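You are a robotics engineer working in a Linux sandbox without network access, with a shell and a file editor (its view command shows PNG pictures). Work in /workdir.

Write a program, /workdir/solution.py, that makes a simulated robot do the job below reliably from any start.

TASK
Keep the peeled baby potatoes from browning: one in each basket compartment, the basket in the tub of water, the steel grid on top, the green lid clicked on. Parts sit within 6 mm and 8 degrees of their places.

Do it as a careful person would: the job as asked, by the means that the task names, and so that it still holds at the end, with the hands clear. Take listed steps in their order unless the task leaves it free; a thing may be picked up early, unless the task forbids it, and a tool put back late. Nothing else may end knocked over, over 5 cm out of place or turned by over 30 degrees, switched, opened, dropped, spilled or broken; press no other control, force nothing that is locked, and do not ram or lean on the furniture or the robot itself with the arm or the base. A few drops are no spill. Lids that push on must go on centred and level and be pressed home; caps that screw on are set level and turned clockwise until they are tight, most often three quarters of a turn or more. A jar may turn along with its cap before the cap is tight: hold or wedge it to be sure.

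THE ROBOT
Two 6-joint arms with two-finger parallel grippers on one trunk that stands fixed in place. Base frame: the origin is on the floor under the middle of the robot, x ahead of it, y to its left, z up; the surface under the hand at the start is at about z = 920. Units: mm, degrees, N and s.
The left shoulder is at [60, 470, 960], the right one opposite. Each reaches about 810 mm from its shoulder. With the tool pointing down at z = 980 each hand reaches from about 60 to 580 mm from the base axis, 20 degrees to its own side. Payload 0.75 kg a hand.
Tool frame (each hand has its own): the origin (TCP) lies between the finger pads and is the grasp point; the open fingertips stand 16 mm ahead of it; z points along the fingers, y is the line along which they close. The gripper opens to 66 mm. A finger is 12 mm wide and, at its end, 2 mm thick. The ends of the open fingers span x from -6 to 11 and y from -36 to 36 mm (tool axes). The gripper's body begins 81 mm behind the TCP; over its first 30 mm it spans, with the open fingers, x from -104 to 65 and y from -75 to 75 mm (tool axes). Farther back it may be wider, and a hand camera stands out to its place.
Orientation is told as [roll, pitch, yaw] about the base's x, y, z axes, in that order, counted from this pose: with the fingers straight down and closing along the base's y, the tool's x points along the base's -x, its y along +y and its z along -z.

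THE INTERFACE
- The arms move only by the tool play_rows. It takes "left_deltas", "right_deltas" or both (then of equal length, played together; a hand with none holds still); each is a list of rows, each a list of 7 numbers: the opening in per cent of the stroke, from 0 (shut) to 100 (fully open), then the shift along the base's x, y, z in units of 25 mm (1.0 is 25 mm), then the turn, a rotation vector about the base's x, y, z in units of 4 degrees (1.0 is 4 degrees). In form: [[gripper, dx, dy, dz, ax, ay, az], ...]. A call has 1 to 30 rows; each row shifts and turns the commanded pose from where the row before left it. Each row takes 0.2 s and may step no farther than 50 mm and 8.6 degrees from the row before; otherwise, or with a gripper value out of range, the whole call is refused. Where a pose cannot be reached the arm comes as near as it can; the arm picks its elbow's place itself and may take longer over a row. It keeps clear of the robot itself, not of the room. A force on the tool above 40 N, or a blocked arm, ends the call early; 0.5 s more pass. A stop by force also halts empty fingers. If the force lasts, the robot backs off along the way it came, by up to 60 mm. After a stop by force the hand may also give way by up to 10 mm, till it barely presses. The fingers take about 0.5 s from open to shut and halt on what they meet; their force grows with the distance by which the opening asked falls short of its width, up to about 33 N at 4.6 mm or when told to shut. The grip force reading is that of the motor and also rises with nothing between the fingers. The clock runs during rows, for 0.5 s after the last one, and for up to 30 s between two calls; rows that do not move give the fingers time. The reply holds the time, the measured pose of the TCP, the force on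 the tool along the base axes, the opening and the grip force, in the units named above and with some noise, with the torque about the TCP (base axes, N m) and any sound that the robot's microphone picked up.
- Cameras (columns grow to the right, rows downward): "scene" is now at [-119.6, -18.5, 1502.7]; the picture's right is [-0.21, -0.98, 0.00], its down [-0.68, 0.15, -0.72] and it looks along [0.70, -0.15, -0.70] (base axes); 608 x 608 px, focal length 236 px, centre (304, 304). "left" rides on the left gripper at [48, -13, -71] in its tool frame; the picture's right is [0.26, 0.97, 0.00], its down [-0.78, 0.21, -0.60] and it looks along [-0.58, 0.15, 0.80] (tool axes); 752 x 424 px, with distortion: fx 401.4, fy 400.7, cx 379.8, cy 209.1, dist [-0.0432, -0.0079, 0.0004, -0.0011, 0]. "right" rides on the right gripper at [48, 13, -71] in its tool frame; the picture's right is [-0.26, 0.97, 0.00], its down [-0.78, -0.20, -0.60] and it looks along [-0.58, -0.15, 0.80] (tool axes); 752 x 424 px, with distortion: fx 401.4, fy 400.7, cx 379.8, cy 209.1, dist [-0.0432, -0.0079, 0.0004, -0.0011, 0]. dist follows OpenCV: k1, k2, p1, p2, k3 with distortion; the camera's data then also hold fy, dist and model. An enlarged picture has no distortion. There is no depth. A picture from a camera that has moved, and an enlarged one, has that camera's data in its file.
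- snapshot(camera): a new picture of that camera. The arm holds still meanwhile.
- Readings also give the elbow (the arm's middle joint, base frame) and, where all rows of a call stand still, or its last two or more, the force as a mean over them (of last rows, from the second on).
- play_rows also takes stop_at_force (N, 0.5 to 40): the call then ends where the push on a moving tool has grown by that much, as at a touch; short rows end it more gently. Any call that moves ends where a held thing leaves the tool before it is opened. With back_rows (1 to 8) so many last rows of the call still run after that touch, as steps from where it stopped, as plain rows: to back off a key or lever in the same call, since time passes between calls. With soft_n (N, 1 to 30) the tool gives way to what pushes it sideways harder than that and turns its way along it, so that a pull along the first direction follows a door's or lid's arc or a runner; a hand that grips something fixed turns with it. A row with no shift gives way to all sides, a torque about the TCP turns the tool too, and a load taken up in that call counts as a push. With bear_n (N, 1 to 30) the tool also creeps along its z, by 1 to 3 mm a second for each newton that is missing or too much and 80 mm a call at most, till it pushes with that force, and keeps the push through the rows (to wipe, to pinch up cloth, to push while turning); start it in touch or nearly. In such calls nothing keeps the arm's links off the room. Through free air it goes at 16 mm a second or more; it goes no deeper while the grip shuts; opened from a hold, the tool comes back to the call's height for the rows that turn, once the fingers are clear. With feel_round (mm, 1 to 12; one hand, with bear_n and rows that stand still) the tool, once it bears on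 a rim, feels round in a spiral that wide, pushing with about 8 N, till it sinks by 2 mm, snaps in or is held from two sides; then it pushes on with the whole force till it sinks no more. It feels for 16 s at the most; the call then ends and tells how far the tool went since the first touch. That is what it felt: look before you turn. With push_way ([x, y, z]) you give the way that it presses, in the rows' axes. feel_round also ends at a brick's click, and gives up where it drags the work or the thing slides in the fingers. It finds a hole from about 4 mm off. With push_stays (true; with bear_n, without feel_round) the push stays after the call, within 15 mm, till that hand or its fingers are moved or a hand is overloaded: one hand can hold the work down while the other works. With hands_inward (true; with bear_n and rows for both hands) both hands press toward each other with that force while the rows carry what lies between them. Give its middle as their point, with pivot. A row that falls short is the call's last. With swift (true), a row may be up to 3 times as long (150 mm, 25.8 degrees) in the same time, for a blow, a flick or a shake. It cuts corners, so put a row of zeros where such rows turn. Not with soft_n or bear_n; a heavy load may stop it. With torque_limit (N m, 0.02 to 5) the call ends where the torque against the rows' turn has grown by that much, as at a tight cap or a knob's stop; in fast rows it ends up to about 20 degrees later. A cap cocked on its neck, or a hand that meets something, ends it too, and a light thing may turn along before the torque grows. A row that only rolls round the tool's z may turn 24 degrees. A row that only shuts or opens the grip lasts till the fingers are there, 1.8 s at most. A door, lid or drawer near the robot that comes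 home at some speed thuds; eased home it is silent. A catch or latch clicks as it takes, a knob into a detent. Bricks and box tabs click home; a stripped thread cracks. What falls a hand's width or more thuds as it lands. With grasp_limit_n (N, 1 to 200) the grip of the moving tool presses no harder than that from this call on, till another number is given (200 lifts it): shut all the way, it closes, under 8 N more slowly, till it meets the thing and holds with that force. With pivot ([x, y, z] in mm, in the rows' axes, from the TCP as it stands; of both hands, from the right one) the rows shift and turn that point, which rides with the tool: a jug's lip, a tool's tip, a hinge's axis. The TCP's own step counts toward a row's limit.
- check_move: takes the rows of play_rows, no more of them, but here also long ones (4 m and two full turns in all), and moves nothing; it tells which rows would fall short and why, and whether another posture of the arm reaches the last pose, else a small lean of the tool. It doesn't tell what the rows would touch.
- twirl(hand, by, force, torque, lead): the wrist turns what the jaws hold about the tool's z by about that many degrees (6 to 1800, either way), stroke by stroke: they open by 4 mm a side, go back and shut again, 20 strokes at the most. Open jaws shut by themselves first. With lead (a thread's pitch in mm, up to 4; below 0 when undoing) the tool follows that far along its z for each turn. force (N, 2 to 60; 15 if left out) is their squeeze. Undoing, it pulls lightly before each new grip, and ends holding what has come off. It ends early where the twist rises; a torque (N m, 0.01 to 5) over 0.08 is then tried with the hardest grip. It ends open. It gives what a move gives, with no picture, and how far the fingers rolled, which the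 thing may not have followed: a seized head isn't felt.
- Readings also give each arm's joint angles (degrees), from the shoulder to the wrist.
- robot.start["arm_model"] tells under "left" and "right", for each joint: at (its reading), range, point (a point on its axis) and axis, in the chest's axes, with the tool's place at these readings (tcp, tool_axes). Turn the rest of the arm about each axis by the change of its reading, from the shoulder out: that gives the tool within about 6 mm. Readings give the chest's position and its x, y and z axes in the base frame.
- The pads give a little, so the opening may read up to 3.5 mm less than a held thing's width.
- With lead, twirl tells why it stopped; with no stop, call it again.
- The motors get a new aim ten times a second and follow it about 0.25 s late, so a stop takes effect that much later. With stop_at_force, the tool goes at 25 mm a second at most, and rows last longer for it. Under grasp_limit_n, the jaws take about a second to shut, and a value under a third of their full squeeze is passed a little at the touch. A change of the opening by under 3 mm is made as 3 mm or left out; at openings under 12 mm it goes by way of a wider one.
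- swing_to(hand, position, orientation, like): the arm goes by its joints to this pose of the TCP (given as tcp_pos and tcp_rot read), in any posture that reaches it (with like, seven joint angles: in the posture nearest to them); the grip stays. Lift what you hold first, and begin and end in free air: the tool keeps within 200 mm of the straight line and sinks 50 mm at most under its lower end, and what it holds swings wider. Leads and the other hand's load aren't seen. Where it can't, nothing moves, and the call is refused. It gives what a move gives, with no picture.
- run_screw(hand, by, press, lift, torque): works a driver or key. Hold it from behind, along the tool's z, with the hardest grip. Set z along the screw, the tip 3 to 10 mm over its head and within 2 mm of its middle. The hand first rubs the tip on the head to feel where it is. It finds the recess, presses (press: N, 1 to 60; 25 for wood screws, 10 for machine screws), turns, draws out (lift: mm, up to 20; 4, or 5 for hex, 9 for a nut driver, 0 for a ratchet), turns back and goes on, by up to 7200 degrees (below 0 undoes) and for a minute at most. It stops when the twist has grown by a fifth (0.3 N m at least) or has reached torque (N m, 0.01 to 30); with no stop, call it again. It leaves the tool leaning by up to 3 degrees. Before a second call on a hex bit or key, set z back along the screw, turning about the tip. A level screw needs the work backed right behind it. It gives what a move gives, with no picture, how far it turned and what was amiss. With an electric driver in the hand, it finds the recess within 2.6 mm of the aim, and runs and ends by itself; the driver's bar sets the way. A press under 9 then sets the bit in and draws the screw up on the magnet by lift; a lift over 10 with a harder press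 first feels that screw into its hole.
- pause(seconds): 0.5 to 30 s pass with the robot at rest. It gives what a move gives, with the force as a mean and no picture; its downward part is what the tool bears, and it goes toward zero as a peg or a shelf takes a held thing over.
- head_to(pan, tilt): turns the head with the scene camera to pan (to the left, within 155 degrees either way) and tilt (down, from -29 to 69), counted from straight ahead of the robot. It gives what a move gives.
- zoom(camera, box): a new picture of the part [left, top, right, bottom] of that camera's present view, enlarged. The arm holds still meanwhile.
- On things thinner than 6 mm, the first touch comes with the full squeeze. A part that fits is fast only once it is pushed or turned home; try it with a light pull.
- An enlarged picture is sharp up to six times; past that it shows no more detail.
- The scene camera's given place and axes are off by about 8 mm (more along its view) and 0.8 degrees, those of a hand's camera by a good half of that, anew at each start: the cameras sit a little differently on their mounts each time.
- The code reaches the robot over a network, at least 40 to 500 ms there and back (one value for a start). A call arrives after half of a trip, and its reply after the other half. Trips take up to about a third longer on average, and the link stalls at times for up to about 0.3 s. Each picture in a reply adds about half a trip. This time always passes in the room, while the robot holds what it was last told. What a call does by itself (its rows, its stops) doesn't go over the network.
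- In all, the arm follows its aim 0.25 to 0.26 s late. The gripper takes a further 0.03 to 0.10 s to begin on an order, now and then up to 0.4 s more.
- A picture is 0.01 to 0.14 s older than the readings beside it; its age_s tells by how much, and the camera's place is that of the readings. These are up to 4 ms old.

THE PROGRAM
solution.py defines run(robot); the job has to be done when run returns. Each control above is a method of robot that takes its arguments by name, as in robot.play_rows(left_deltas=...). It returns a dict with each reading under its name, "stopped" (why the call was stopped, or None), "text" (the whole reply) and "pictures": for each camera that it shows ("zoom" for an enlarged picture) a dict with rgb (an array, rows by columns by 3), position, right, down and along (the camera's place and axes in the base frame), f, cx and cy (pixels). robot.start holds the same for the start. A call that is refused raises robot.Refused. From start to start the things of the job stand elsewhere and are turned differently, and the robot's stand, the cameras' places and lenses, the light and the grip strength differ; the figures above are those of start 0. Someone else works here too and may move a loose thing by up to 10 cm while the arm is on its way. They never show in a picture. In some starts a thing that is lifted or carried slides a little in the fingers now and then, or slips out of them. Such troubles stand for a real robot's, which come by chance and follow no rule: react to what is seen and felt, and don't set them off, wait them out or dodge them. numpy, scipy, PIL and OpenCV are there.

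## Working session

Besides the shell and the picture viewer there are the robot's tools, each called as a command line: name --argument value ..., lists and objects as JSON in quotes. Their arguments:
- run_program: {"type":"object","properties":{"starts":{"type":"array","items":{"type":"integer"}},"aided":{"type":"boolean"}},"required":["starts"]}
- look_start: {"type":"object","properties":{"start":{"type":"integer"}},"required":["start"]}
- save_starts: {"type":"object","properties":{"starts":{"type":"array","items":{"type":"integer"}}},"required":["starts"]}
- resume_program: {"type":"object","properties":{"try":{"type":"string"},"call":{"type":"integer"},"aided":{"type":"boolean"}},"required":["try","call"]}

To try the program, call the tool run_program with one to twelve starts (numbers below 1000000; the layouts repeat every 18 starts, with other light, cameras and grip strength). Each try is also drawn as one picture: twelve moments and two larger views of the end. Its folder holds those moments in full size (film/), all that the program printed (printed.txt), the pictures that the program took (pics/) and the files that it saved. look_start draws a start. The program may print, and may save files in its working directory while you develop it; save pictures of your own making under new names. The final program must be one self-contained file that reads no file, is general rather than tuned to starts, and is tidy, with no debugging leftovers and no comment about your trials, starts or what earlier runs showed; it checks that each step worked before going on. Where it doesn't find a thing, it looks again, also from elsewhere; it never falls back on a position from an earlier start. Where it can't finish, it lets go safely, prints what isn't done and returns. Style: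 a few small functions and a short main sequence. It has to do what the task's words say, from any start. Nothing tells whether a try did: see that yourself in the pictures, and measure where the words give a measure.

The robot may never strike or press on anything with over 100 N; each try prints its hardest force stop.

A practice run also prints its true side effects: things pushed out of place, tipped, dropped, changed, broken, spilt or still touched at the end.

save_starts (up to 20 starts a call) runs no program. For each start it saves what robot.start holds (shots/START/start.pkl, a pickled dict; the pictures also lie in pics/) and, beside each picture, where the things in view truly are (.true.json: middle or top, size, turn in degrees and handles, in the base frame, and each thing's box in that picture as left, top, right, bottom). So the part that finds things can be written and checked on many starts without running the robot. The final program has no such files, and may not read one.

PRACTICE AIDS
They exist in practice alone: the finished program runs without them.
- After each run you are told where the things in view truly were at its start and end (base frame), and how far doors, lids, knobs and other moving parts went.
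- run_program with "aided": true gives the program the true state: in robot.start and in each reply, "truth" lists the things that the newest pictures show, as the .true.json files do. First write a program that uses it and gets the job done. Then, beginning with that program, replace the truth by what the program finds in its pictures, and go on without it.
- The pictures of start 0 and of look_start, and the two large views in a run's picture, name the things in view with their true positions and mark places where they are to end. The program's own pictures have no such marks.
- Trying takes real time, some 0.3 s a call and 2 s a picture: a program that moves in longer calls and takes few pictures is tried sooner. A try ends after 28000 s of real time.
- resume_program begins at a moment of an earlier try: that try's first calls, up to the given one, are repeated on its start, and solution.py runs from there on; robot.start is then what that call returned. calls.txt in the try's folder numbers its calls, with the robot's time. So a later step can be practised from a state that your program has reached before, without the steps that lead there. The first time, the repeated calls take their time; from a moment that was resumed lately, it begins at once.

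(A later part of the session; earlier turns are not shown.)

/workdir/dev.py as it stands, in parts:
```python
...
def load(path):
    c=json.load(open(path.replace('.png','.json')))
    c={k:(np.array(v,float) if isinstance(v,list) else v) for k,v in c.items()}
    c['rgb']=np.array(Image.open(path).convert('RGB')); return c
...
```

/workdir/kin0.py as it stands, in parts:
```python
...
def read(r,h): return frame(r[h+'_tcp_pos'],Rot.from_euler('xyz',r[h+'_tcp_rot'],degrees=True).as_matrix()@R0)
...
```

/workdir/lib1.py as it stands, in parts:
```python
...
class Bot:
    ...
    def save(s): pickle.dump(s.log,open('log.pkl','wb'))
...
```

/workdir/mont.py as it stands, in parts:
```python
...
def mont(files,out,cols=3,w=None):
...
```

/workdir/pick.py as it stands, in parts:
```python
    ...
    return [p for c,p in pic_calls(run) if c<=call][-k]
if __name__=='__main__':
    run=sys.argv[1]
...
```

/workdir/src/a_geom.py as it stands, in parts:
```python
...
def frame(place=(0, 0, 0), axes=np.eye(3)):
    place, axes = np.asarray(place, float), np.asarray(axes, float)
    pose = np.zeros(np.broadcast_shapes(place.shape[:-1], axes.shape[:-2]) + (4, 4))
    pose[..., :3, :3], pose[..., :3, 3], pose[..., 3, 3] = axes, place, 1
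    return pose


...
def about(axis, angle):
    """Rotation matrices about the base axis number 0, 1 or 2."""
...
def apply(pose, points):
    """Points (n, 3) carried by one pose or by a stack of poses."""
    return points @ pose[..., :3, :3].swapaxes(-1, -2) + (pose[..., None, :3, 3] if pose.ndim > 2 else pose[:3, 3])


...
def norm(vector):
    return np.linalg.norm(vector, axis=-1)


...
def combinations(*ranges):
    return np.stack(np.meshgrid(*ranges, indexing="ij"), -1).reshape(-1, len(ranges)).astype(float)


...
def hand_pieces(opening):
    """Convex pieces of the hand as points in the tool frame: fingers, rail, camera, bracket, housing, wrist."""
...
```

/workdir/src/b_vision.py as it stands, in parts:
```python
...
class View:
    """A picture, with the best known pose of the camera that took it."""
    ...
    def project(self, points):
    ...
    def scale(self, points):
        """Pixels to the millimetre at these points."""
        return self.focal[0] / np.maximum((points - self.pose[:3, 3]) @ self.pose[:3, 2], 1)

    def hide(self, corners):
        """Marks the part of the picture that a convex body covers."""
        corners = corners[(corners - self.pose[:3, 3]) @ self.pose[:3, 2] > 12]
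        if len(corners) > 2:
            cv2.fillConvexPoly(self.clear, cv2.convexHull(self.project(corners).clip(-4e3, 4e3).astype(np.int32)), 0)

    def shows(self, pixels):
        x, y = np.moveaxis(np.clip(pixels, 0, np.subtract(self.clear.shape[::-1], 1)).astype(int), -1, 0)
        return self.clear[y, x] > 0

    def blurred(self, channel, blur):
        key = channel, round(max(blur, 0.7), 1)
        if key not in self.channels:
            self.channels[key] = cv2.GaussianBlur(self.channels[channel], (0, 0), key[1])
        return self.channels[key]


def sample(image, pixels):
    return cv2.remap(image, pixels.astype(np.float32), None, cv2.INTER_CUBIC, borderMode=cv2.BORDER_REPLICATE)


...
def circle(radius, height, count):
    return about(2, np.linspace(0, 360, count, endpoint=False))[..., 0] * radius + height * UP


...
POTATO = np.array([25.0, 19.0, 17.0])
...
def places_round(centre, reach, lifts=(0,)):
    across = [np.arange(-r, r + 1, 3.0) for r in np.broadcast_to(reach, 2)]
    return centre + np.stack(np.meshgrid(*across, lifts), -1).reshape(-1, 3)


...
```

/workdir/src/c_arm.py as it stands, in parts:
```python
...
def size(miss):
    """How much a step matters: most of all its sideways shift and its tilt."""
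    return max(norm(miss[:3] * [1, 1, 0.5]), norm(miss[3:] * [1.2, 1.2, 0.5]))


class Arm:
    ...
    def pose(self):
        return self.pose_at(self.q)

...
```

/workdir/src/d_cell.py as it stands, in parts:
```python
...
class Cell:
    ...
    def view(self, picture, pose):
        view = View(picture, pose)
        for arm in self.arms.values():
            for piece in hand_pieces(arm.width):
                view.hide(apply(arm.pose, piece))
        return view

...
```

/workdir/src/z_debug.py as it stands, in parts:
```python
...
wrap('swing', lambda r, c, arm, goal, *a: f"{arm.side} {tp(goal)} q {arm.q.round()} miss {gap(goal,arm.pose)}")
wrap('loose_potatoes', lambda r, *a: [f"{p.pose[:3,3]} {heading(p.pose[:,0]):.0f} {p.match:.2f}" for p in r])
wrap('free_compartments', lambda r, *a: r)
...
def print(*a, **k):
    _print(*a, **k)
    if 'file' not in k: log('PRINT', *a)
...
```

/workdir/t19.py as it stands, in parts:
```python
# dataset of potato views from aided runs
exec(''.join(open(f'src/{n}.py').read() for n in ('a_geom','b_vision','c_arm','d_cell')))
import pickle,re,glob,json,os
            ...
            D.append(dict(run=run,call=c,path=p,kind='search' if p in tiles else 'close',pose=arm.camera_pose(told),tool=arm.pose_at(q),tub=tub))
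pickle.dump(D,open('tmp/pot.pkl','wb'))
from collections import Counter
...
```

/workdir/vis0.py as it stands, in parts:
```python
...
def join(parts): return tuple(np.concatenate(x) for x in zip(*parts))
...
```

View /workdir/tmp/m.png

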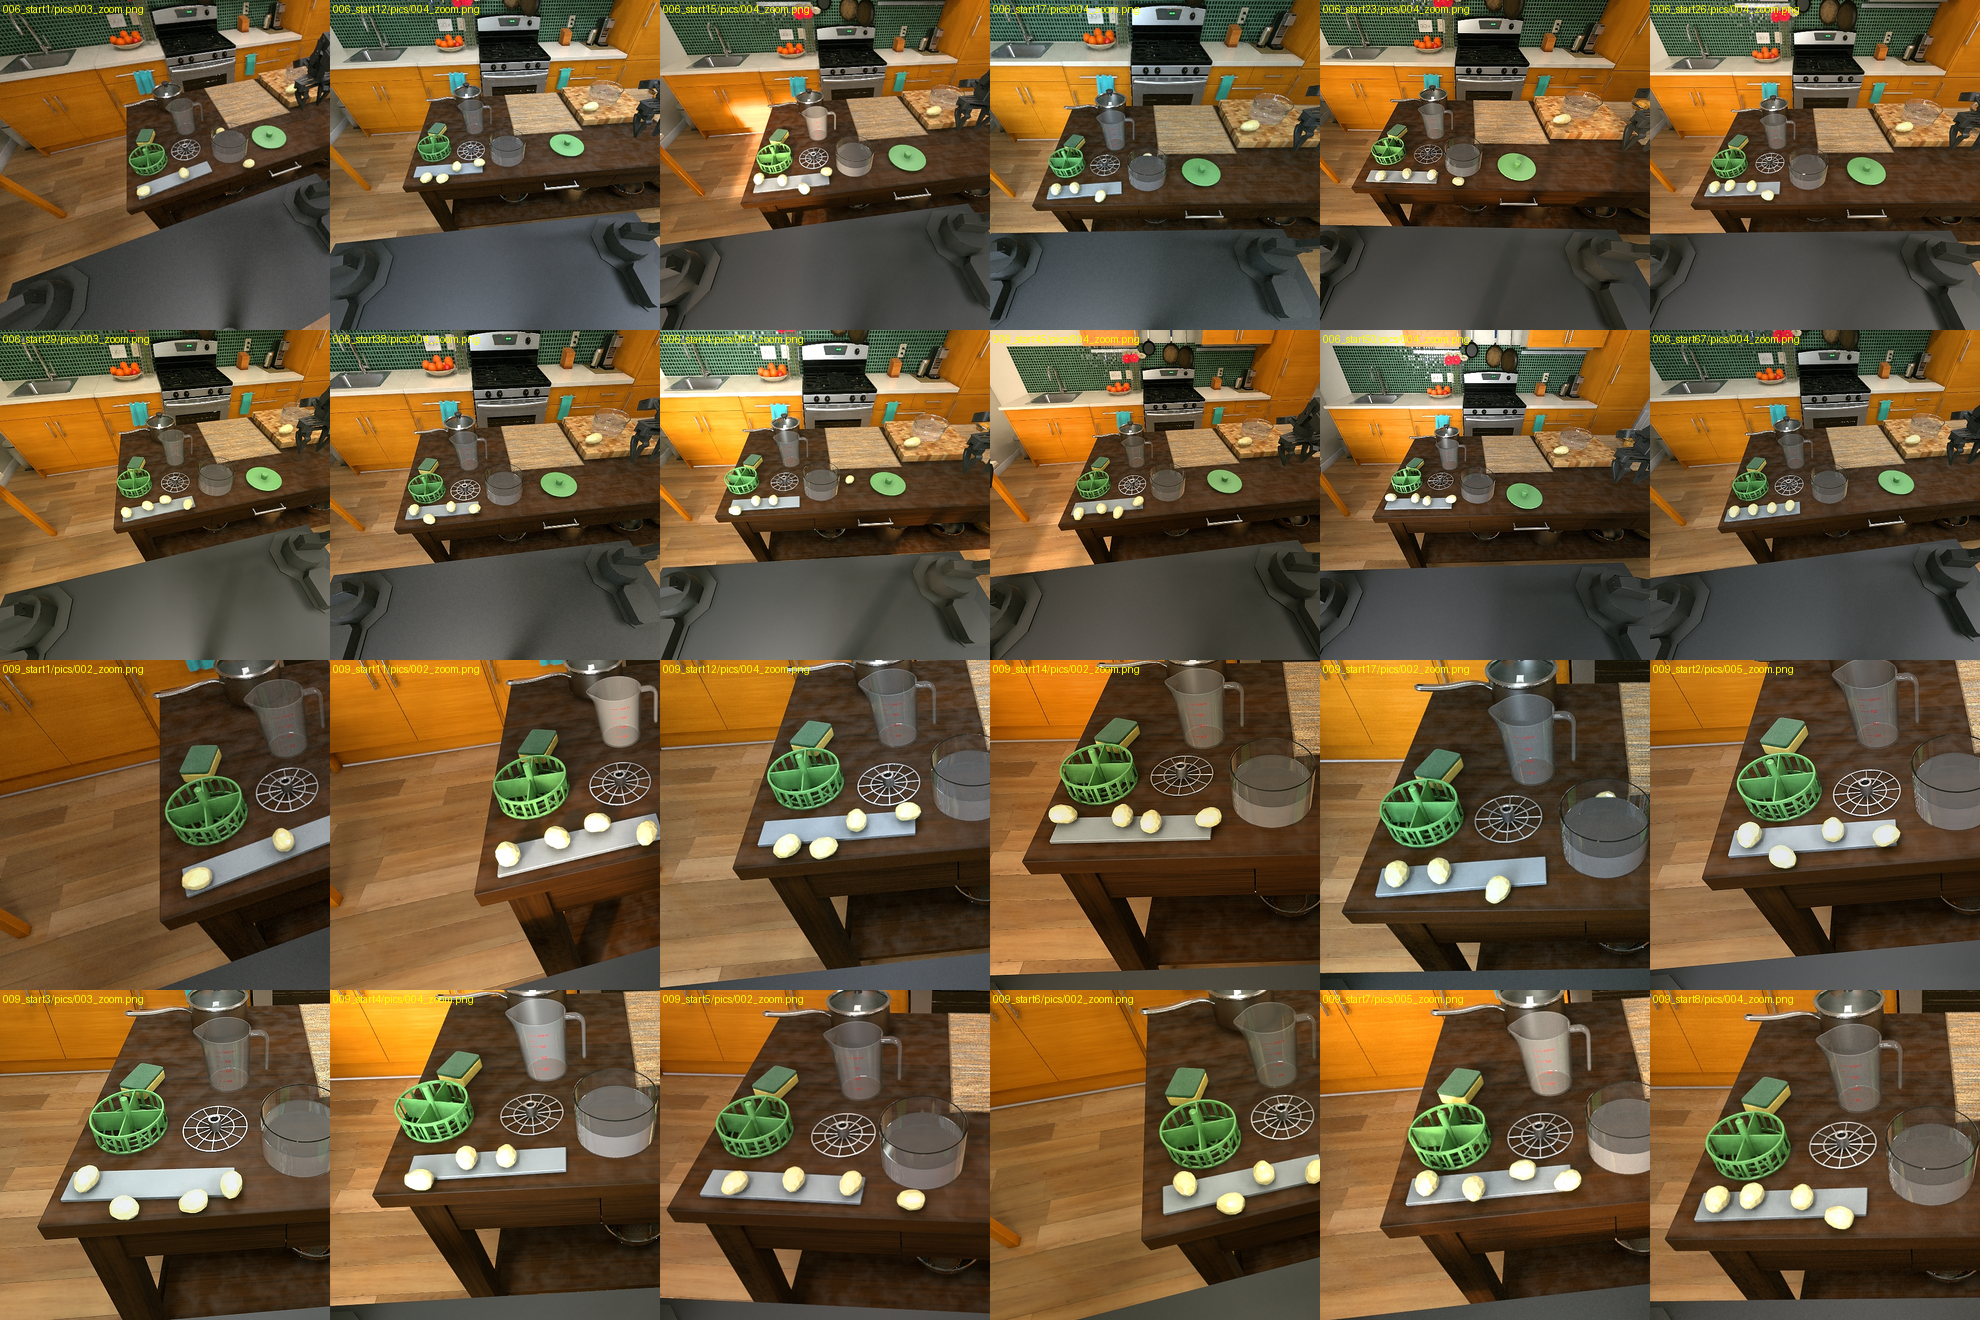

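```bash
cd /workdir; cp -r src tmp/src_ctx3; cat > t20.py <<'E'
exec(''.join(open(f'src/{n}.py').read() for n in ('a_geom','b_vision','c_arm','d_cell')))
import pickle,sys,time
from dev import load
from PIL import Image
np.set_printoptions(precision=1,suppress=True,linewidth=200)
exec(open('tmp/newpot.py').read())
D=pickle.load(open('tmp/pot.pkl','rb'))
def mk(d):
    pic=load(d['path']); v=View(pic,d['pose']); v.rgb=pic['rgb']
    red,green,blue=np.moveaxis(pic['rgb'].astype(np.float32),2,0)
    v.channels['yellow']=np.minimum(red,green)-blue; v.channels['pale']=np.minimum(red,green)
    if 'tool' in d:
        for piece in hand_pieces(62): v.hide(apply(d['tool'],piece))
    return v
def draw(v,found,name,crop=None):
    im=v.rgb.copy()
    for p in found:
        for uv in v.project(potato_outlines(v,p.pose[None],1)[0]): cv2.circle(im,tuple(int(round(x*16)) for x in uv),28,(255,0,0),-1,cv2.LINE_AA,4)
        cv2.putText(im,f'{p.match:.2f}',tuple(int(x) for x in v.project(p.pose[:3,3])),0,0.8,(0,0,255),2)
    if crop: im=im[crop]
    Image.fromarray(im).save(name)
if __name__=='__main__':
  kind=sys.argv[1]; files=[]
  for k,d in enumerate([d for d in D if d['kind']==kind]):
    if kind=='close':
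        v=mk(d); guess=apply(d['tool'],np.array([0,0,73.]))
        t=time.time(); f=find_potatoes(v,places_round(guess,15),0.3)[:1]
        print(d['run'],d['call'],[(p.pose[:3,3]-guess,round(p.match,2)) for p in f],round(time.time()-t,2))
        draw(v,f,f'tmp/c{k:02d}.png',np.s_[:220,240:520]); files.append(f'tmp/c{k:02d}.png')
  from mont import mont
  mont(files,'tmp/m.png',10,190)
E
cat > tmp/newpot.py <<'E'
Potato = namedtuple("Potato", "pose eye match")


def potato_outlines(view, poses, size):
    """Points round the outline of a potato at each pose, shrunk or enlarged by size."""
    body = poses[:, :3, :3] * POTATO
    eye = np.linalg.solve(body, (view.pose[:3, 3] - poses[:, :3, 3])[..., None])[..., 0]
    across = np.cross(eye, [1, 0.1, 0])
    axes = np.stack([across, np.cross(eye, across), eye], 1)
    return poses[:, None, :3, 3] + size * circle(1, 0, 32) @ (axes / norm(axes)[..., None]) @ body.swapaxes(1, 2)


def potato_match(view, poses):
    """The share of each outline along which the inside is paler or yellower than the outside."""
    inner, outer = (view.project(potato_outlines(view, poses, size)) for size in (0.88, 1.12))
    blur = 0.7 * view.scale(poses[0, :3, 3])
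    rise = np.maximum(*(sample(view.blurred(name, blur), inner) - sample(view.blurred(name, blur), outer) for name in ("pale", "yellow")))
    seen = view.shows(outer)
    return (np.tanh(rise.clip(0) / 30) * seen).sum(1) / np.maximum(seen.sum(1), 22)


def potato_coloured(view, places):
    """Whether the picture round each place is pale all over and yellow in parts."""
    spots = view.project(places[:, None] + np.r_[circle(7, 0, 6), circle(14, 0, 12)])
    pale, yellow = (sample(view.blurred(name, 1), spots) for name in ("pale", "yellow"))
    return ((pale > 100).mean(1) > 0.9) & ((yellow > 15).mean(1) > 0.1)


def find_potatoes(view, places, least_match):
    """The lying potatoes that the view shows at these places, the clearest first."""
    places = places[view.shows(view.project(places))]
    places = places[potato_coloured(view, places)] if len(places) else places
    if not len(places):
        return []
    poses = frame(places[:, None], about(2, np.arange(0, 180, 30))).reshape(-1, 4, 4)
    scores, found = np.concatenate([potato_match(view, part) for part in np.array_split(poses, len(poses) // 9000 + 1)]), []
    while scores.max() > least_match - 0.1:
        rough, steps = poses[scores.argmax()], combinations(range(-2, 3), range(-2, 3), (0,), range(-18, 19, 6))
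        near = frame(rough[:3, 3] + steps[:, :3], about(2, steps[:, 3]) @ rough[:3, :3])
        match = potato_match(view, near)
        found.append(Potato(near[match.argmax()], view.pose[:3, 3], match.max()))
        scores[norm(poses[:, :3, 3] - rough[:3, 3]) < 30] = 0
    return [potato for potato in found if potato.match > least_match]
E
python3 t20.py close
```

```text
009_start1 52 [(array([-3., -1.,  0.]), np.float64(0.99))] 0.01
009_start1 86 [(array([-4., -3.,  0.]), np.float64(0.99))] 0.01
009_start11 51 [(array([-3., -7.,  0.]), np.float64(0.97))] 0.01
009_start11 89 [(array([-5., -6.,  0.]), np.float64(0.94))] 0.01
009_start11 126 [(array([-4.,  0.,  0.]), np.float64(0.98))] 0.01
009_start11 141 [(array([ 2., -2.,  0.]), np.float64(0.99))] 0.01
009_start11 179 [(array([-2.,  1.,  0.]), np.float64(0.98))] 0.01
009_start11 221 [(array([-5.,  1.,  0.]), np.float64(0.97))] 0.01
009_start12 54 [(array([-10.,  -5.,   0.]), np.float64(0.95))] 0.01
009_start12 88 [(array([ 2., -2.,  0.]), np.float64(1.0))] 0.01
009_start12 124 [(array([5., 0., 0.]), np.float64(1.0))] 0.01
009_start12 160 [(array([-8., -1.,  0.]), np.float64(0.99))] 0.01
009_start14 51 [(array([ 0., -5.,  0.]), np.float64(0.98))] 0.02
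009_start14 87 [(array([-1., -4.,  0.]), np.float64(0.97))] 0.01
009_start14 103 [(array([-4., -2.,  0.]), np.float64(0.97))] 0.01
009_start14 137 [(array([-1., -3.,  0.]), np.float64(0.97))] 0.01
009_start14 182 [(array([-3., -5.,  0.]), np.float64(0.92))] 0.01
009_start17 53 [(array([-3., -8.,  0.]), np.float64(0.98))] 0.02
009_start17 87 [(array([-3., -4.,  0.]), np.float64(0.99))] 0.01
009_start17 123 [(array([ 5., -4.,  0.]), np.float64(1.0))] 0.01
009_start17 166 [] 0.0
009_start17 243 [] 0.0
009_start17 299 [] 0.0
009_start17 491 [] 0.0
009_start2 53 [(array([-5.,  2.,  0.]), np.float64(0.59))] 0.01
009_start2 68 [(array([5., 5., 0.]), np.float64(1.0))] 0.01
009_start2 103 [(array([ 1., -2.,  0.]), np.float64(0.79))] 0.01
009_start2 118 [(array([-2.,  1.,  0.]), np.float64(0.83))] 0.01
009_start2 134 [(array([-3., -4.,  0.]), np.float64(0.51))] 0.01
009_start2 150 [(array([-2.,  0.,  0.]), np.float64(0.95))] 0.01
009_start2 166 [(array([-4., -1.,  0.]), np.float64(0.73))] 0.01
009_start2 203 [(array([ 2., -8.,  0.]), np.float64(0.95))] 0.01
009_start2 272 [(array([-12.,  -4.,   0.]), np.float64(0.4))] 0.02
009_start2 322 [(array([ -4., -10.,   0.]), np.float64(0.42))] 0.02
009_start2 416 [] 0.0
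009_start2 466 [(array([ 4., -4.,  0.]), np.float64(0.43))] 0.02
009_start2 539 [(array([ 2., 14.,  0.]), np.float64(0.39))] 0.01
009_start2 607 [] 0.0
009_start3 52 [(array([-2., -1.,  0.]), np.float64(0.94))] 0.01
009_start3 87 [(array([ 6., -2.,  0.]), np.float64(1.0))] 0.01
009_start3 121 [(array([4., 2., 0.]), np.float64(0.99))] 0.01
009_start3 162 [(array([4., 2., 0.]), np.float64(1.0))] 0.01
009_start4 52 [(array([-1., -3.,  0.]), np.float64(0.98))] 0.01
009_start4 89 [(array([6., 0., 0.]), np.float64(1.0))] 0.01
009_start4 121 [(array([-4., -4.,  0.]), np.float64(0.94))] 0.01
009_start5 51 [(array([ 3., -3.,  0.]), np.float64(0.98))] 0.01
009_start5 86 [(array([-4., -3.,  0.]), np.float64(0.97))] 0.01
009_start5 121 [(array([-2.,  0.,  0.]), np.float64(0.99))] 0.01
009_start5 157 [(array([3., 0., 0.]), np.float64(1.0))] 0.01
009_start6 53 [(array([ 0., -2.,  0.]), np.float64(0.96))] 0.01
009_start6 88 [(array([-2.,  1.,  0.]), np.float64(0.96))] 0.01
009_start6 129 [(array([2., 0., 0.]), np.float64(1.0))] 0.01
009_start6 339 [(array([  1., -16.,   0.]), np.float64(0.4))] 0.01
009_start6 382 [(array([ 0., 12.,  0.]), np.float64(0.37))] 0.02
009_start6 445 [(array([-8., 13.,  0.]), np.float64(0.36))] 0.01
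009_start6 599 [(array([-13., -14.,   0.]), np.float64(0.35))] 0.01
009_start6 699 [(array([4., 5., 0.]), np.float64(0.45))] 0.01
009_start7 52 [(array([-1., -1.,  0.]), np.float64(0.95))] 0.01
009_start7 90 [(array([-3., -1.,  0.]), np.float64(0.97))] 0.01
009_start7 124 [(array([-3., -1.,  0.]), np.float64(0.97))] 0.01
009_start7 158 [(array([-2.,  0.,  0.]), np.float64(0.98))] 0.01
009_start7 172 [(array([ 1., -1.,  0.]), np.float64(0.99))] 0.01
009_start8 52 [(array([-3., -3.,  0.]), np.float64(0.98))] 0.01
009_start8 87 [(array([-2., -3.,  0.]), np.float64(0.97))] 0.01
009_start8 121 [(array([ 0., -3.,  0.]), np.float64(0.98))] 0.01
009_start8 154 [(array([ 2., -3.,  0.]), np.float64(1.0))] 0.01
```

View /workdir/tmp/m.png

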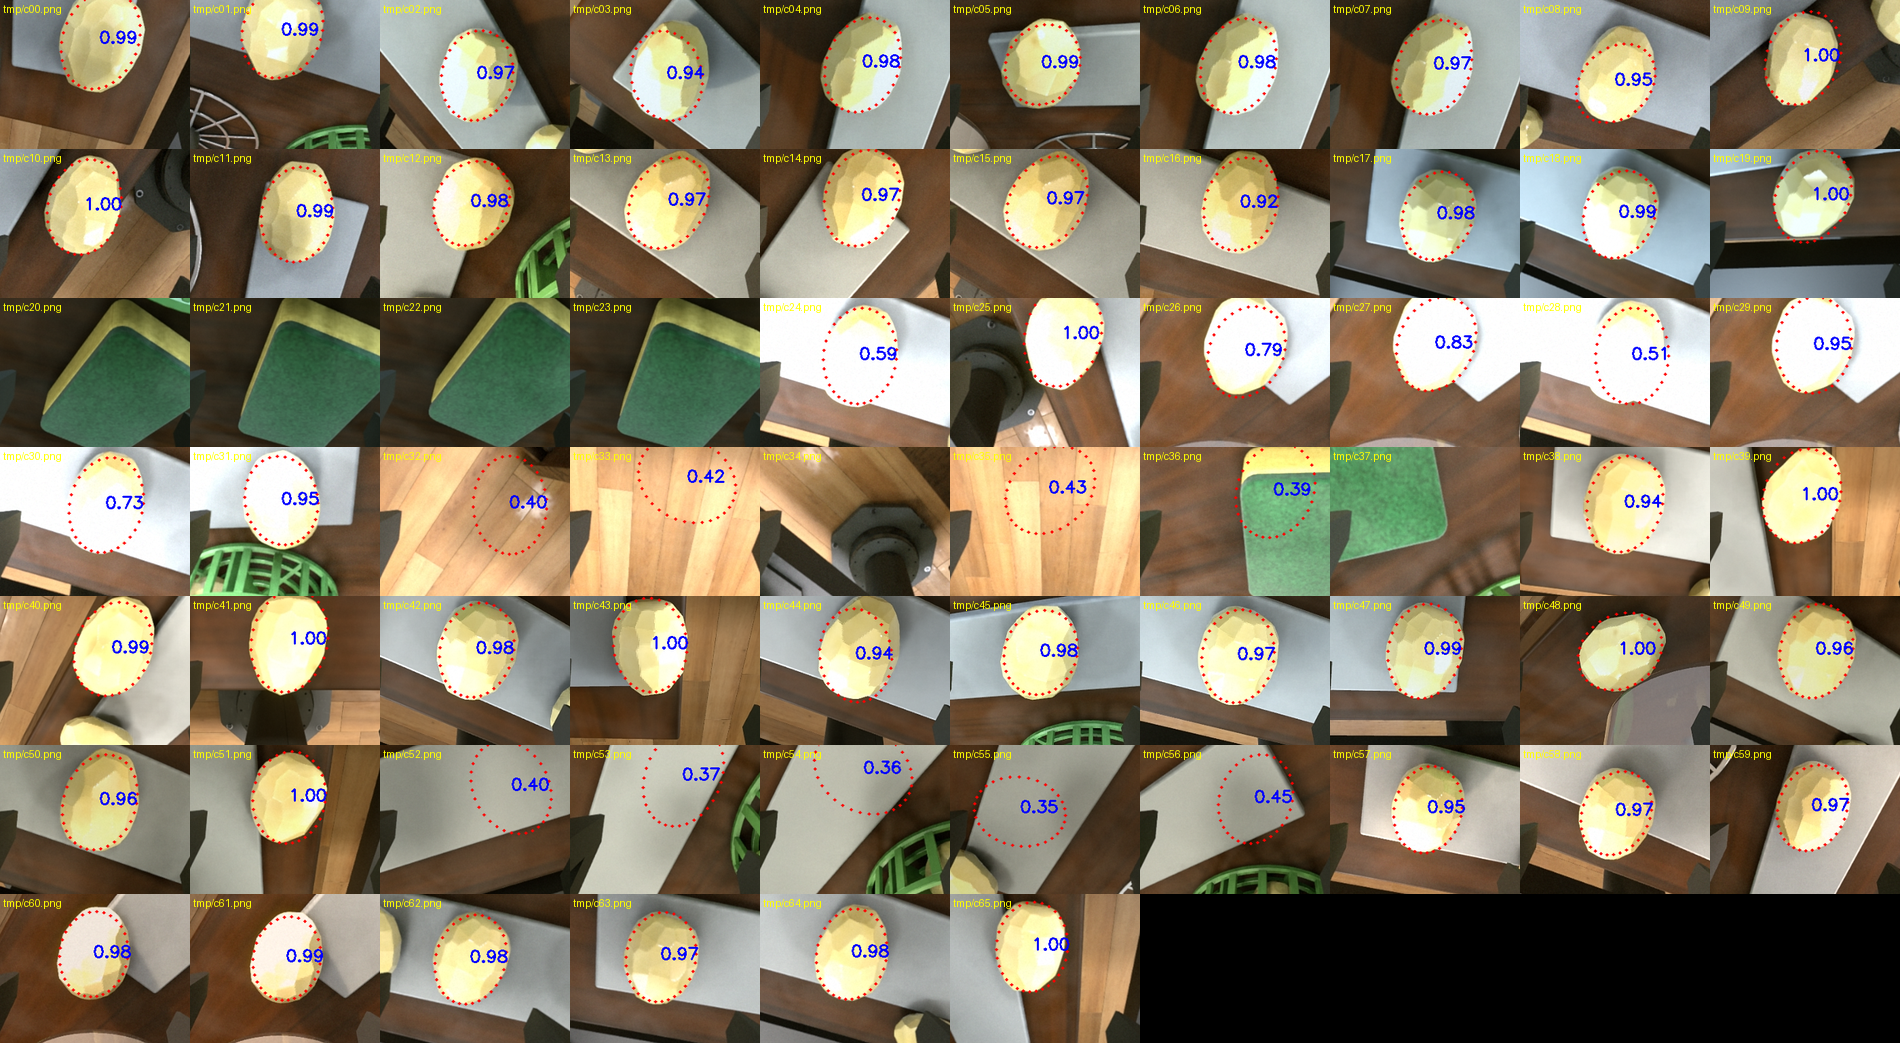

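```bash
cd /workdir; python3 - <<'E'
s=open('tmp/newpot.py').read()
s=s.replace('''    seen = view.shows(outer)
    return (np.tanh(rise.clip(0) / 30) * seen).sum(1) / np.maximum(seen.sum(1), 22)''','''    seen, goes_on = view.shows(outer), np.clip(sample(view.blurred("flesh", blur), outer) / 20, 0, 1)
    return (np.tanh(rise.clip(0) / 35) * (1 - 0.6 * goes_on) * seen).sum(1) / np.maximum(seen.sum(1), 22)''')
open('tmp/newpot.py','w').write(s)
s=open('t20.py').read()
s=s.replace("v.channels['yellow']=np.min","v.channels['flesh']=v.channels['yellow']; v.channels['yellow']=np.min")
s=s.replace("""  from mont import mont""","""    else:
        v=mk(d); tub=d['tub']
        t=time.time(); P=places_round(tub+[35,-50,21],(205,480)); P=P[norm((P-tub)[:,:2])>85]; f=find_potatoes(v,P,0.55)
        if f: print(d['path'][5:],[(*p.pose[:2,3].astype(int).tolist(),round(float(p.match),2)) for p in f],round(time.time()-t,2))
        if k>int(sys.argv[2]): break
  if kind!='close': sys.exit()
  from mont import mont""").replace("if d['kind']==kind]","if d['kind']==kind and d['call']<(1000 if kind=='close' else 90 if kind=='tile' else 260)]")
open('t20.py','w').write(s)
E
python3 t20.py close >/dev/null; python3 t20.py tile 500; python3 t20.py search 500
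```

```text
009_start1/pics/064_zoom.png [(323, -7, 0.95), (292, 152, 0.95)] 0.07
009_start1/pics/065_zoom.png [(275, -277, 1.0), (323, -6, 0.96), (561, -633, 0.6), (599, -308, 0.6), (623, -633, 0.55)] 0.24
009_start1/pics/105_zoom.png [(323, -7, 0.95), (425, 148, 0.84)] 0.05
009_start1/pics/106_zoom.png [(275, -277, 1.0), (323, -6, 0.96), (562, -633, 0.61), (599, -308, 0.6), (623, -633, 0.56), (551, -303, 0.58)] 0.25
009_start11/pics/062_zoom.png [(350, 158, 0.9), (332, -91, 0.83), (380, -2, 0.86), (364, 73, 0.79), (524, 81, 0.55)] 0.1
009_start11/pics/063_zoom.png [(332, -91, 0.88), (380, -2, 0.88), (636, -735, 0.6), (594, -648, 0.59), (593, -322, 0.58), (658, -650, 0.56), (662, -321, 0.56), (592, -520, 0.57)] 0.37
009_start11/pics/106_zoom.png [(486, 150, 0.88), (350, 159, 0.9), (380, -2, 0.89), (332, -90, 0.83)] 0.09
009_start11/pics/107_zoom.png [(332, -91, 0.88), (380, -2, 0.89), (637, -736, 0.6), (593, -650, 0.59), (592, -321, 0.59), (658, -649, 0.56), (662, -321, 0.56), (592, -520, 0.57)] 0.39
009_start12/pics/065_zoom.png [(421, 137, 0.99), (434, 36, 0.94), (368, 260, 0.87), (357, 193, 0.87)] 0.09
009_start12/pics/066_zoom.png [(641, -174, 0.69), (648, -510, 0.64), (708, -503, 0.59), (709, -171, 0.57), (651, -212, 0.56), (645, -322, 0.55), (644, -453, 0.58)] 0.28
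009_start12/pics/106_zoom.png [(434, 36, 0.94), (368, 261, 0.86), (357, 193, 0.88), (527, 277, 0.81)] 0.1
009_start12/pics/107_zoom.png [(641, -174, 0.68), (648, -510, 0.64), (706, -503, 0.59), (704, -171, 0.59), (651, -212, 0.56), (645, -321, 0.57), (644, -453, 0.59)] 0.27
009_start14/pics/059_zoom.png [(440, 370, 0.92), (423, 88, 0.87), (434, 254, 0.83), (415, 197, 0.78)] 0.15
009_start14/pics/060_zoom.png [(643, -447, 0.59), (704, -443, 0.55), (706, -121, 0.57), (648, -147, 0.55)] 0.32
009_start14/pics/100_zoom.png [(423, 87, 0.86), (434, 254, 0.83), (415, 197, 0.78), (529, 299, 0.61)] 0.15
009_start14/pics/101_zoom.png [(643, -447, 0.59), (706, -121, 0.56)] 0.32
009_start17/pics/065_zoom.png [(318, 334, 0.96), (324, 260, 0.93), (277, 150, 0.75), (288, 337, 0.61), (579, -118, 0.63), (613, -122, 0.57)] 0.09
009_start17/pics/066_zoom.png [(546, -448, 0.58)] 0.27
009_start17/pics/105_zoom.png [(324, 261, 0.93), (276, 151, 0.73), (442, 350, 0.75), (613, -122, 0.59), (579, -118, 0.62)] 0.08
009_start17/pics/106_zoom.png [(549, -452, 0.58)] 0.25
009_start2/pics/064_zoom.png [(375, 146, 0.98), (319, 229, 0.91), (350, 50, 0.94), (378, 296, 0.93), (348, 300, 0.58)] 0.09
009_start2/pics/065_zoom.png [(601, -500, 0.64), (664, -167, 0.63), (658, -494, 0.6), (604, -206, 0.59), (598, -294, 0.59), (598, -336, 0.55), (594, -163, 0.59), (597, -443, 0.6)] 0.24
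009_start2/pics/084_zoom.png [(375, 146, 0.98), (319, 229, 0.91), (350, 50, 0.94), (378, 296, 0.94), (348, 300, 0.58)] 0.07
009_start2/pics/085_zoom.png [(601, -500, 0.64), (664, -167, 0.63), (658, -494, 0.6), (604, -206, 0.59), (598, -294, 0.59), (594, -163, 0.59), (597, -443, 0.6)] 0.24
009_start3/pics/060_zoom.png [(365, 317, 0.93), (299, 233, 0.9), (305, 118, 0.87), (337, 57, 0.85), (635, -150, 0.66), (337, 322, 0.58)] 0.1
009_start3/pics/062_zoom.png [(604, -488, 0.65), (665, -482, 0.6), (598, -154, 0.56)] 0.28
009_start3/pics/103_zoom.png [(299, 233, 0.9), (305, 118, 0.87), (337, 56, 0.85), (488, 252, 0.76), (635, -150, 0.67)] 0.09
009_start3/pics/104_zoom.png [(604, -488, 0.65), (665, -482, 0.6), (630, -152, 0.55), (598, -154, 0.56)] 0.28
009_start4/pics/061_zoom.png [(419, 172, 0.93), (421, 248, 0.84), (370, 326, 0.8), (691, -134, 0.64), (647, -123, 0.62), (716, -147, 0.56)] 0.13
009_start4/pics/063_zoom.png [(536, -187, 0.99), (653, -460, 0.63), (716, -128, 0.61), (657, -175, 0.56), (712, -453, 0.58), (650, -285, 0.56), (649, -117, 0.55), (650, -252, 0.56)] 0.34
009_start4/pics/106_zoom.png [(419, 172, 0.93), (370, 326, 0.8), (526, 312, 0.74), (691, -134, 0.64), (647, -122, 0.63), (716, -147, 0.56)] 0.1
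009_start4/pics/107_zoom.png [(536, -187, 0.98), (653, -460, 0.63), (657, -175, 0.56), (716, -128, 0.62), (712, -453, 0.58), (650, -285, 0.57), (649, -117, 0.55), (650, -252, 0.55)] 0.3
009_start5/pics/061_zoom.png [(329, 28, 1.0), (367, 249, 0.92), (362, 141, 0.91), (353, 356, 0.84), (634, -65, 0.61), (669, -68, 0.56), (603, -111, 0.55), (339, 385, 0.57), (602, -67, 0.57)] 0.12
009_start5/pics/062_zoom.png [(605, -405, 0.66), (668, -400, 0.6), (664, -69, 0.56), (602, -67, 0.58), (327, 23, 0.66), (640, -405, 0.56), (602, -147, 0.55)] 0.37
009_start5/pics/102_zoom.png [(329, 27, 1.0), (367, 249, 0.92), (362, 141, 0.91), (474, 344, 0.68), (634, -65, 0.61), (669, -68, 0.55), (603, -111, 0.55), (602, -67, 0.57)] 0.12
009_start5/pics/103_zoom.png [(605, -404, 0.66), (668, -400, 0.61), (664, -69, 0.55), (602, -67, 0.58), (327, 23, 0.66), (640, -405, 0.56), (602, -147, 0.55)] 0.33
009_start6/pics/065_zoom.png [(268, 63, 0.78), (337, 139, 0.76), (323, -5, 0.7), (295, -95, 0.58)] 0.09
009_start6/pics/066_zoom.png [(297, -99, 0.75), (321, -4, 0.72), (547, -314, 0.65), (551, -639, 0.63), (610, -640, 0.59), (615, -311, 0.56), (549, -387, 0.57), (549, -589, 0.57)] 0.38
009_start6/pics/106_zoom.png [(268, 63, 0.79), (417, 127, 0.74), (323, -5, 0.69), (296, -95, 0.58)] 0.08
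009_start6/pics/108_zoom.png [(297, -99, 0.75), (321, -4, 0.72), (547, -314, 0.65), (551, -639, 0.64), (612, -635, 0.56), (615, -311, 0.56), (549, -387, 0.56), (549, -589, 0.56)] 0.37
009_start7/pics/065_zoom.png [(351, 209, 0.85), (386, 123, 0.84), (350, 37, 0.8), (374, 297, 0.78), (661, -156, 0.6), (496, 306, 0.59), (342, 301, 0.59)] 0.13
009_start7/pics/066_zoom.png [(652, -570, 0.7), (609, -495, 0.64), (599, -160, 0.69), (650, -164, 0.6), (653, -616, 0.61), (671, -488, 0.59), (602, -204, 0.56), (603, -288, 0.56)] 0.32
009_start7/pics/108_zoom.png [(351, 209, 0.85), (386, 122, 0.85), (350, 37, 0.81), (463, 245, 0.74), (661, -156, 0.61), (496, 307, 0.56)] 0.14
009_start7/pics/110_zoom.png [(651, -570, 0.69), (609, -495, 0.65), (599, -160, 0.7), (650, -165, 0.61), (670, -488, 0.59), (653, -616, 0.61), (603, -204, 0.55), (603, -288, 0.56), (603, -254, 0.55)] 0.33
009_start8/pics/064_zoom.png [(322, 201, 0.89), (278, 130, 0.79), (319, 351, 0.81), (325, 291, 0.78), (550, -108, 0.64), (591, -111, 0.59), (291, 354, 0.56)] 0.13
009_start8/pics/065_zoom.png [(558, -442, 0.66), (618, -438, 0.63), (551, -106, 0.61), (581, -105, 0.59), (628, -106, 0.56), (551, -135, 0.58), (553, -234, 0.55)] 0.33
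009_start8/pics/106_zoom.png [(322, 202, 0.89), (278, 130, 0.81), (319, 351, 0.82), (489, 292, 0.61), (550, -108, 0.63), (614, -106, 0.58), (580, -109, 0.6), (290, 354, 0.56)] 0.11
009_start8/pics/107_zoom.png [(554, -435, 0.65), (619, -437, 0.63), (550, -106, 0.61), (614, -106, 0.57), (581, -105, 0.59), (551, -135, 0.58), (583, -442, 0.58)] 0.3
009_start1/pics/149_right.png [(524, -237, 0.98), (565, -315, 0.76), (627, -313, 0.62)] 0.05
009_start1/pics/155_right.png [(586, -646, 0.59), (567, -329, 0.58), (563, -513, 0.56)] 0.18
009_start1/pics/160_left.png [(526, -224, 0.86), (417, 149, 0.6)] 0.03
009_start1/pics/166_right.png [(626, -723, 0.67), (625, -342, 0.66), (571, -661, 0.63), (627, -659, 0.58), (561, -558, 0.55)] 0.13
009_start1/pics/169_right.png [(278, -281, 0.98), (557, -362, 0.57)] 0.03
009_start1/pics/178_left.png [(418, 87, 0.82), (422, 148, 0.64)] 0.02
009_start1/pics/183_right.png [(558, -418, 0.62)] 0.08
009_start1/pics/193_right.png [(524, -237, 0.98), (561, -319, 0.76), (628, -312, 0.58)] 0.04
009_start1/pics/198_right.png [(586, -646, 0.61), (567, -329, 0.59), (619, -331, 0.6), (563, -513, 0.58)] 0.2
009_start1/pics/203_left.png [(527, -226, 0.95), (422, 149, 0.76)] 0.03
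009_start1/pics/209_right.png [(571, -661, 0.64), (608, -714, 0.64), (622, -342, 0.65), (627, -659, 0.59)] 0.12
009_start1/pics/211_right.png [(278, -281, 0.97), (557, -362, 0.58)] 0.04
009_start1/pics/221_left.png [(418, 88, 0.83), (422, 149, 0.72)] 0.03
009_start1/pics/226_right.png [(557, -420, 0.59)] 0.09
009_start1/pics/235_right.png [(524, -237, 0.98), (565, -314, 0.76), (628, -314, 0.6)] 0.04
009_start1/pics/239_right.png [(524, -231, 0.81)] 0.03
009_start1/pics/242_right.png [(587, -646, 0.6), (629, -331, 0.6), (568, -332, 0.56), (563, -515, 0.59)] 0.2
009_start1/pics/246_left.png [(526, -227, 0.95), (422, 149, 0.77)] 0.03
009_start1/pics/252_right.png [(627, -722, 0.66), (572, -661, 0.64), (627, -345, 0.65), (627, -657, 0.59)] 0.12
009_start1/pics/254_right.png [(278, -281, 0.97), (556, -362, 0.6)] 0.05
009_start1/pics/264_left.png [(418, 87, 0.83), (421, 148, 0.65)] 0.03
009_start1/pics/268_right.png [(559, -409, 0.6)] 0.12
009_start1/pics/278_right.png [(524, -237, 0.98), (561, -318, 0.77), (628, -314, 0.59)] 0.05
009_start1/pics/283_right.png [(587, -646, 0.6), (564, -517, 0.59), (619, -331, 0.63), (567, -329, 0.58)] 0.17
009_start1/pics/288_left.png [(526, -226, 0.95), (421, 149, 0.77)] 0.03
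009_start1/pics/293_right.png [(626, -723, 0.65), (571, -661, 0.64), (627, -345, 0.67), (627, -658, 0.59), (565, -539, 0.58)] 0.11
009_start1/pics/296_right.png [(278, -281, 0.97), (557, -362, 0.58)] 0.03
009_start1/pics/304_left.png [(418, 87, 0.84), (421, 148, 0.71)] 0.02
009_start17/pics/195_right.png [(508, -48, 0.86), (562, -126, 0.69)] 0.05
009_start17/pics/214_right.png [(508, -48, 0.86), (565, -128, 0.59)] 0.05
009_start17/pics/219_left.png [(437, 297, 0.89), (509, -37, 0.78), (502, 293, 0.88), (438, 351, 0.66)] 0.1
009_start17/pics/223_right.png [(507, -50, 0.86), (560, -137, 0.56)] 0.11
009_start17/pics/228_left.png [(439, 353, 0.92), (438, 297, 0.86), (502, 293, 0.86)] 0.03
009_start17/pics/233_right.png [(556, -155, 0.58)] 0.17
009_start17/pics/235_right.png [(238, 100, 0.57), (554, -124, 0.56), (504, -42, 0.62)] 0.06
009_start17/pics/246_left.png [(437, 297, 0.9), (439, 352, 0.9)] 0.02
009_start17/pics/257_right.png [(508, -48, 0.87), (562, -126, 0.64)] 0.06
009_start17/pics/262_left.png [(437, 298, 0.89), (509, -37, 0.81), (502, 294, 0.87)] 0.1
009_start17/pics/266_right.png [(508, -51, 0.84), (560, -137, 0.56)] 0.12
009_start17/pics/271_left.png [(439, 352, 0.91), (502, 293, 0.86), (439, 297, 0.85)] 0.03
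009_start17/pics/275_right.png [(506, -55, 0.69)] 0.24
009_start17/pics/279_right.png [(504, -44, 0.63), (238, 95, 0.59), (232, -43, 0.56)] 0.07
009_start17/pics/283_left.png [(505, 291, 0.61)] 0.03
009_start17/pics/300_right.png [(508, -48, 0.85), (562, -126, 0.64)] 0.06
009_start2/pics/233_right.png [(380, 299, 0.85), (476, 226, 0.79), (615, -177, 0.77)] 0.07
009_start2/pics/274_right.png [(475, 226, 0.79), (616, -178, 0.72)] 0.06
009_start2/pics/278_left.png [(470, 225, 0.72), (610, -449, 0.59), (467, 273, 0.6), (615, -149, 0.6)] 0.29
009_start2/pics/282_right.png [(615, -186, 0.64)] 0.15
009_start2/pics/288_left.png [(466, 280, 0.75), (525, 289, 0.71), (471, 229, 0.61)] 0.06
009_start2/pics/294_right.png [(612, -201, 0.64), (611, -520, 0.62), (610, -387, 0.56)] 0.19
009_start2/pics/296_right.png [(349, 48, 0.87), (608, -176, 0.64), (606, -248, 0.59)] 0.11
009_start4/pics/184_right.png [(541, -189, 0.97), (660, -136, 0.78), (517, 309, 0.67)] 0.06
009_start4/pics/188_left.png [(520, 314, 0.9), (541, -181, 0.65), (669, -109, 0.58), (726, -118, 0.58)] 0.17
009_start4/pics/192_right.png [(541, -192, 0.97), (660, -334, 0.56), (666, -143, 0.58), (720, -148, 0.57)] 0.16
009_start4/pics/198_left.png [(519, 313, 0.82), (521, 366, 0.84), (578, 302, 0.72)] 0.03
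009_start4/pics/204_right.png [(703, -532, 0.58), (664, -156, 0.57), (661, -475, 0.59), (724, -157, 0.55)] 0.18
009_start4/pics/206_right.png [(655, -133, 0.62), (714, -138, 0.55)] 0.08
009_start4/pics/213_right.png [(537, -193, 0.99)] 0.04
009_start4/pics/218_left.png [(520, 313, 0.89), (523, 365, 0.81)] 0.03
009_start4/pics/223_right.png [(538, -195, 0.98)] 0.04
009_start4/pics/233_right.png [(542, -189, 0.98), (664, -133, 0.71), (517, 309, 0.67)] 0.07
009_start4/pics/238_left.png [(520, 314, 0.9), (541, -182, 0.67), (671, -109, 0.6), (726, -120, 0.57)] 0.18
009_start4/pics/242_right.png [(541, -192, 0.97), (660, -334, 0.57), (660, -147, 0.6), (720, -147, 0.57)] 0.12
009_start4/pics/248_left.png [(518, 312, 0.82), (521, 366, 0.83), (578, 301, 0.75)] 0.03
009_start4/pics/254_right.png [(701, -533, 0.58), (664, -158, 0.58), (666, -479, 0.58), (724, -158, 0.56)] 0.16
009_start4/pics/256_right.png [(655, -133, 0.61)] 0.08
009_start4/pics/263_right.png [(537, -193, 0.99)] 0.06
009_start4/pics/267_left.png [(520, 313, 0.88), (523, 366, 0.81)] 0.03
009_start4/pics/272_right.png [(538, -195, 0.98)] 0.04
009_start4/pics/282_right.png [(542, -189, 0.98), (664, -133, 0.7), (517, 309, 0.65)] 0.05
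009_start4/pics/287_left.png [(519, 314, 0.9), (542, -181, 0.66), (669, -109, 0.59), (726, -120, 0.56)] 0.17
009_start4/pics/291_right.png [(541, -193, 0.97), (664, -144, 0.58), (660, -335, 0.55)] 0.13
009_start4/pics/297_left.png [(519, 313, 0.82), (521, 366, 0.81), (578, 301, 0.76)] 0.03
009_start4/pics/302_right.png [(701, -532, 0.6), (667, -479, 0.58), (664, -156, 0.57), (724, -157, 0.56)] 0.2
009_start6/pics/199_right.png [(564, -321, 0.72)] 0.04
009_start6/pics/203_right.png [(603, -652, 0.62), (617, -336, 0.56)] 0.18
009_start6/pics/208_left.png [(480, 132, 0.67), (414, 129, 0.72), (337, 163, 0.69), (560, -289, 0.58), (615, -289, 0.56)] 0.13
009_start6/pics/213_right.png [(621, -734, 0.67), (560, -666, 0.58)] 0.09
009_start6/pics/215_right.png [(296, -94, 0.77)] 0.04
009_start6/pics/218_right.png [(296, -97, 0.83)] 0.03
009_start6/pics/225_left.png [(295, -97, 0.88), (480, 132, 0.66), (412, 130, 0.61)] 0.1
009_start6/pics/241_right.png [(562, -323, 0.75)] 0.04
009_start6/pics/245_right.png [(603, -653, 0.62), (561, -511, 0.59), (617, -336, 0.55)] 0.17
009_start6/pics/250_left.png [(413, 129, 0.74), (480, 132, 0.67), (561, -291, 0.56)] 0.09
009_start6/pics/255_right.png [(622, -733, 0.67), (567, -670, 0.6)] 0.09
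009_start6/pics/257_right.png [(295, -91, 0.64)] 0.03
009_start6/pics/260_right.png [(296, -97, 0.82)] 0.03
009_start6/pics/263_right.png [(337, -103, 0.59)] 0.08
009_start6/pics/267_left.png [(295, -97, 0.87), (480, 133, 0.65), (412, 130, 0.63)] 0.08
009_start6/pics/282_right.png [(561, -322, 0.75)] 0.04
009_start6/pics/286_right.png [(605, -655, 0.65), (617, -336, 0.56)] 0.2
009_start6/pics/291_left.png [(414, 129, 0.73), (480, 132, 0.68), (339, 162, 0.67), (561, -290, 0.57)] 0.1
009_start6/pics/295_right.png [(621, -734, 0.65), (567, -670, 0.6)] 0.1
009_start6/pics/300_right.png [(295, -97, 0.82)] 0.03
```

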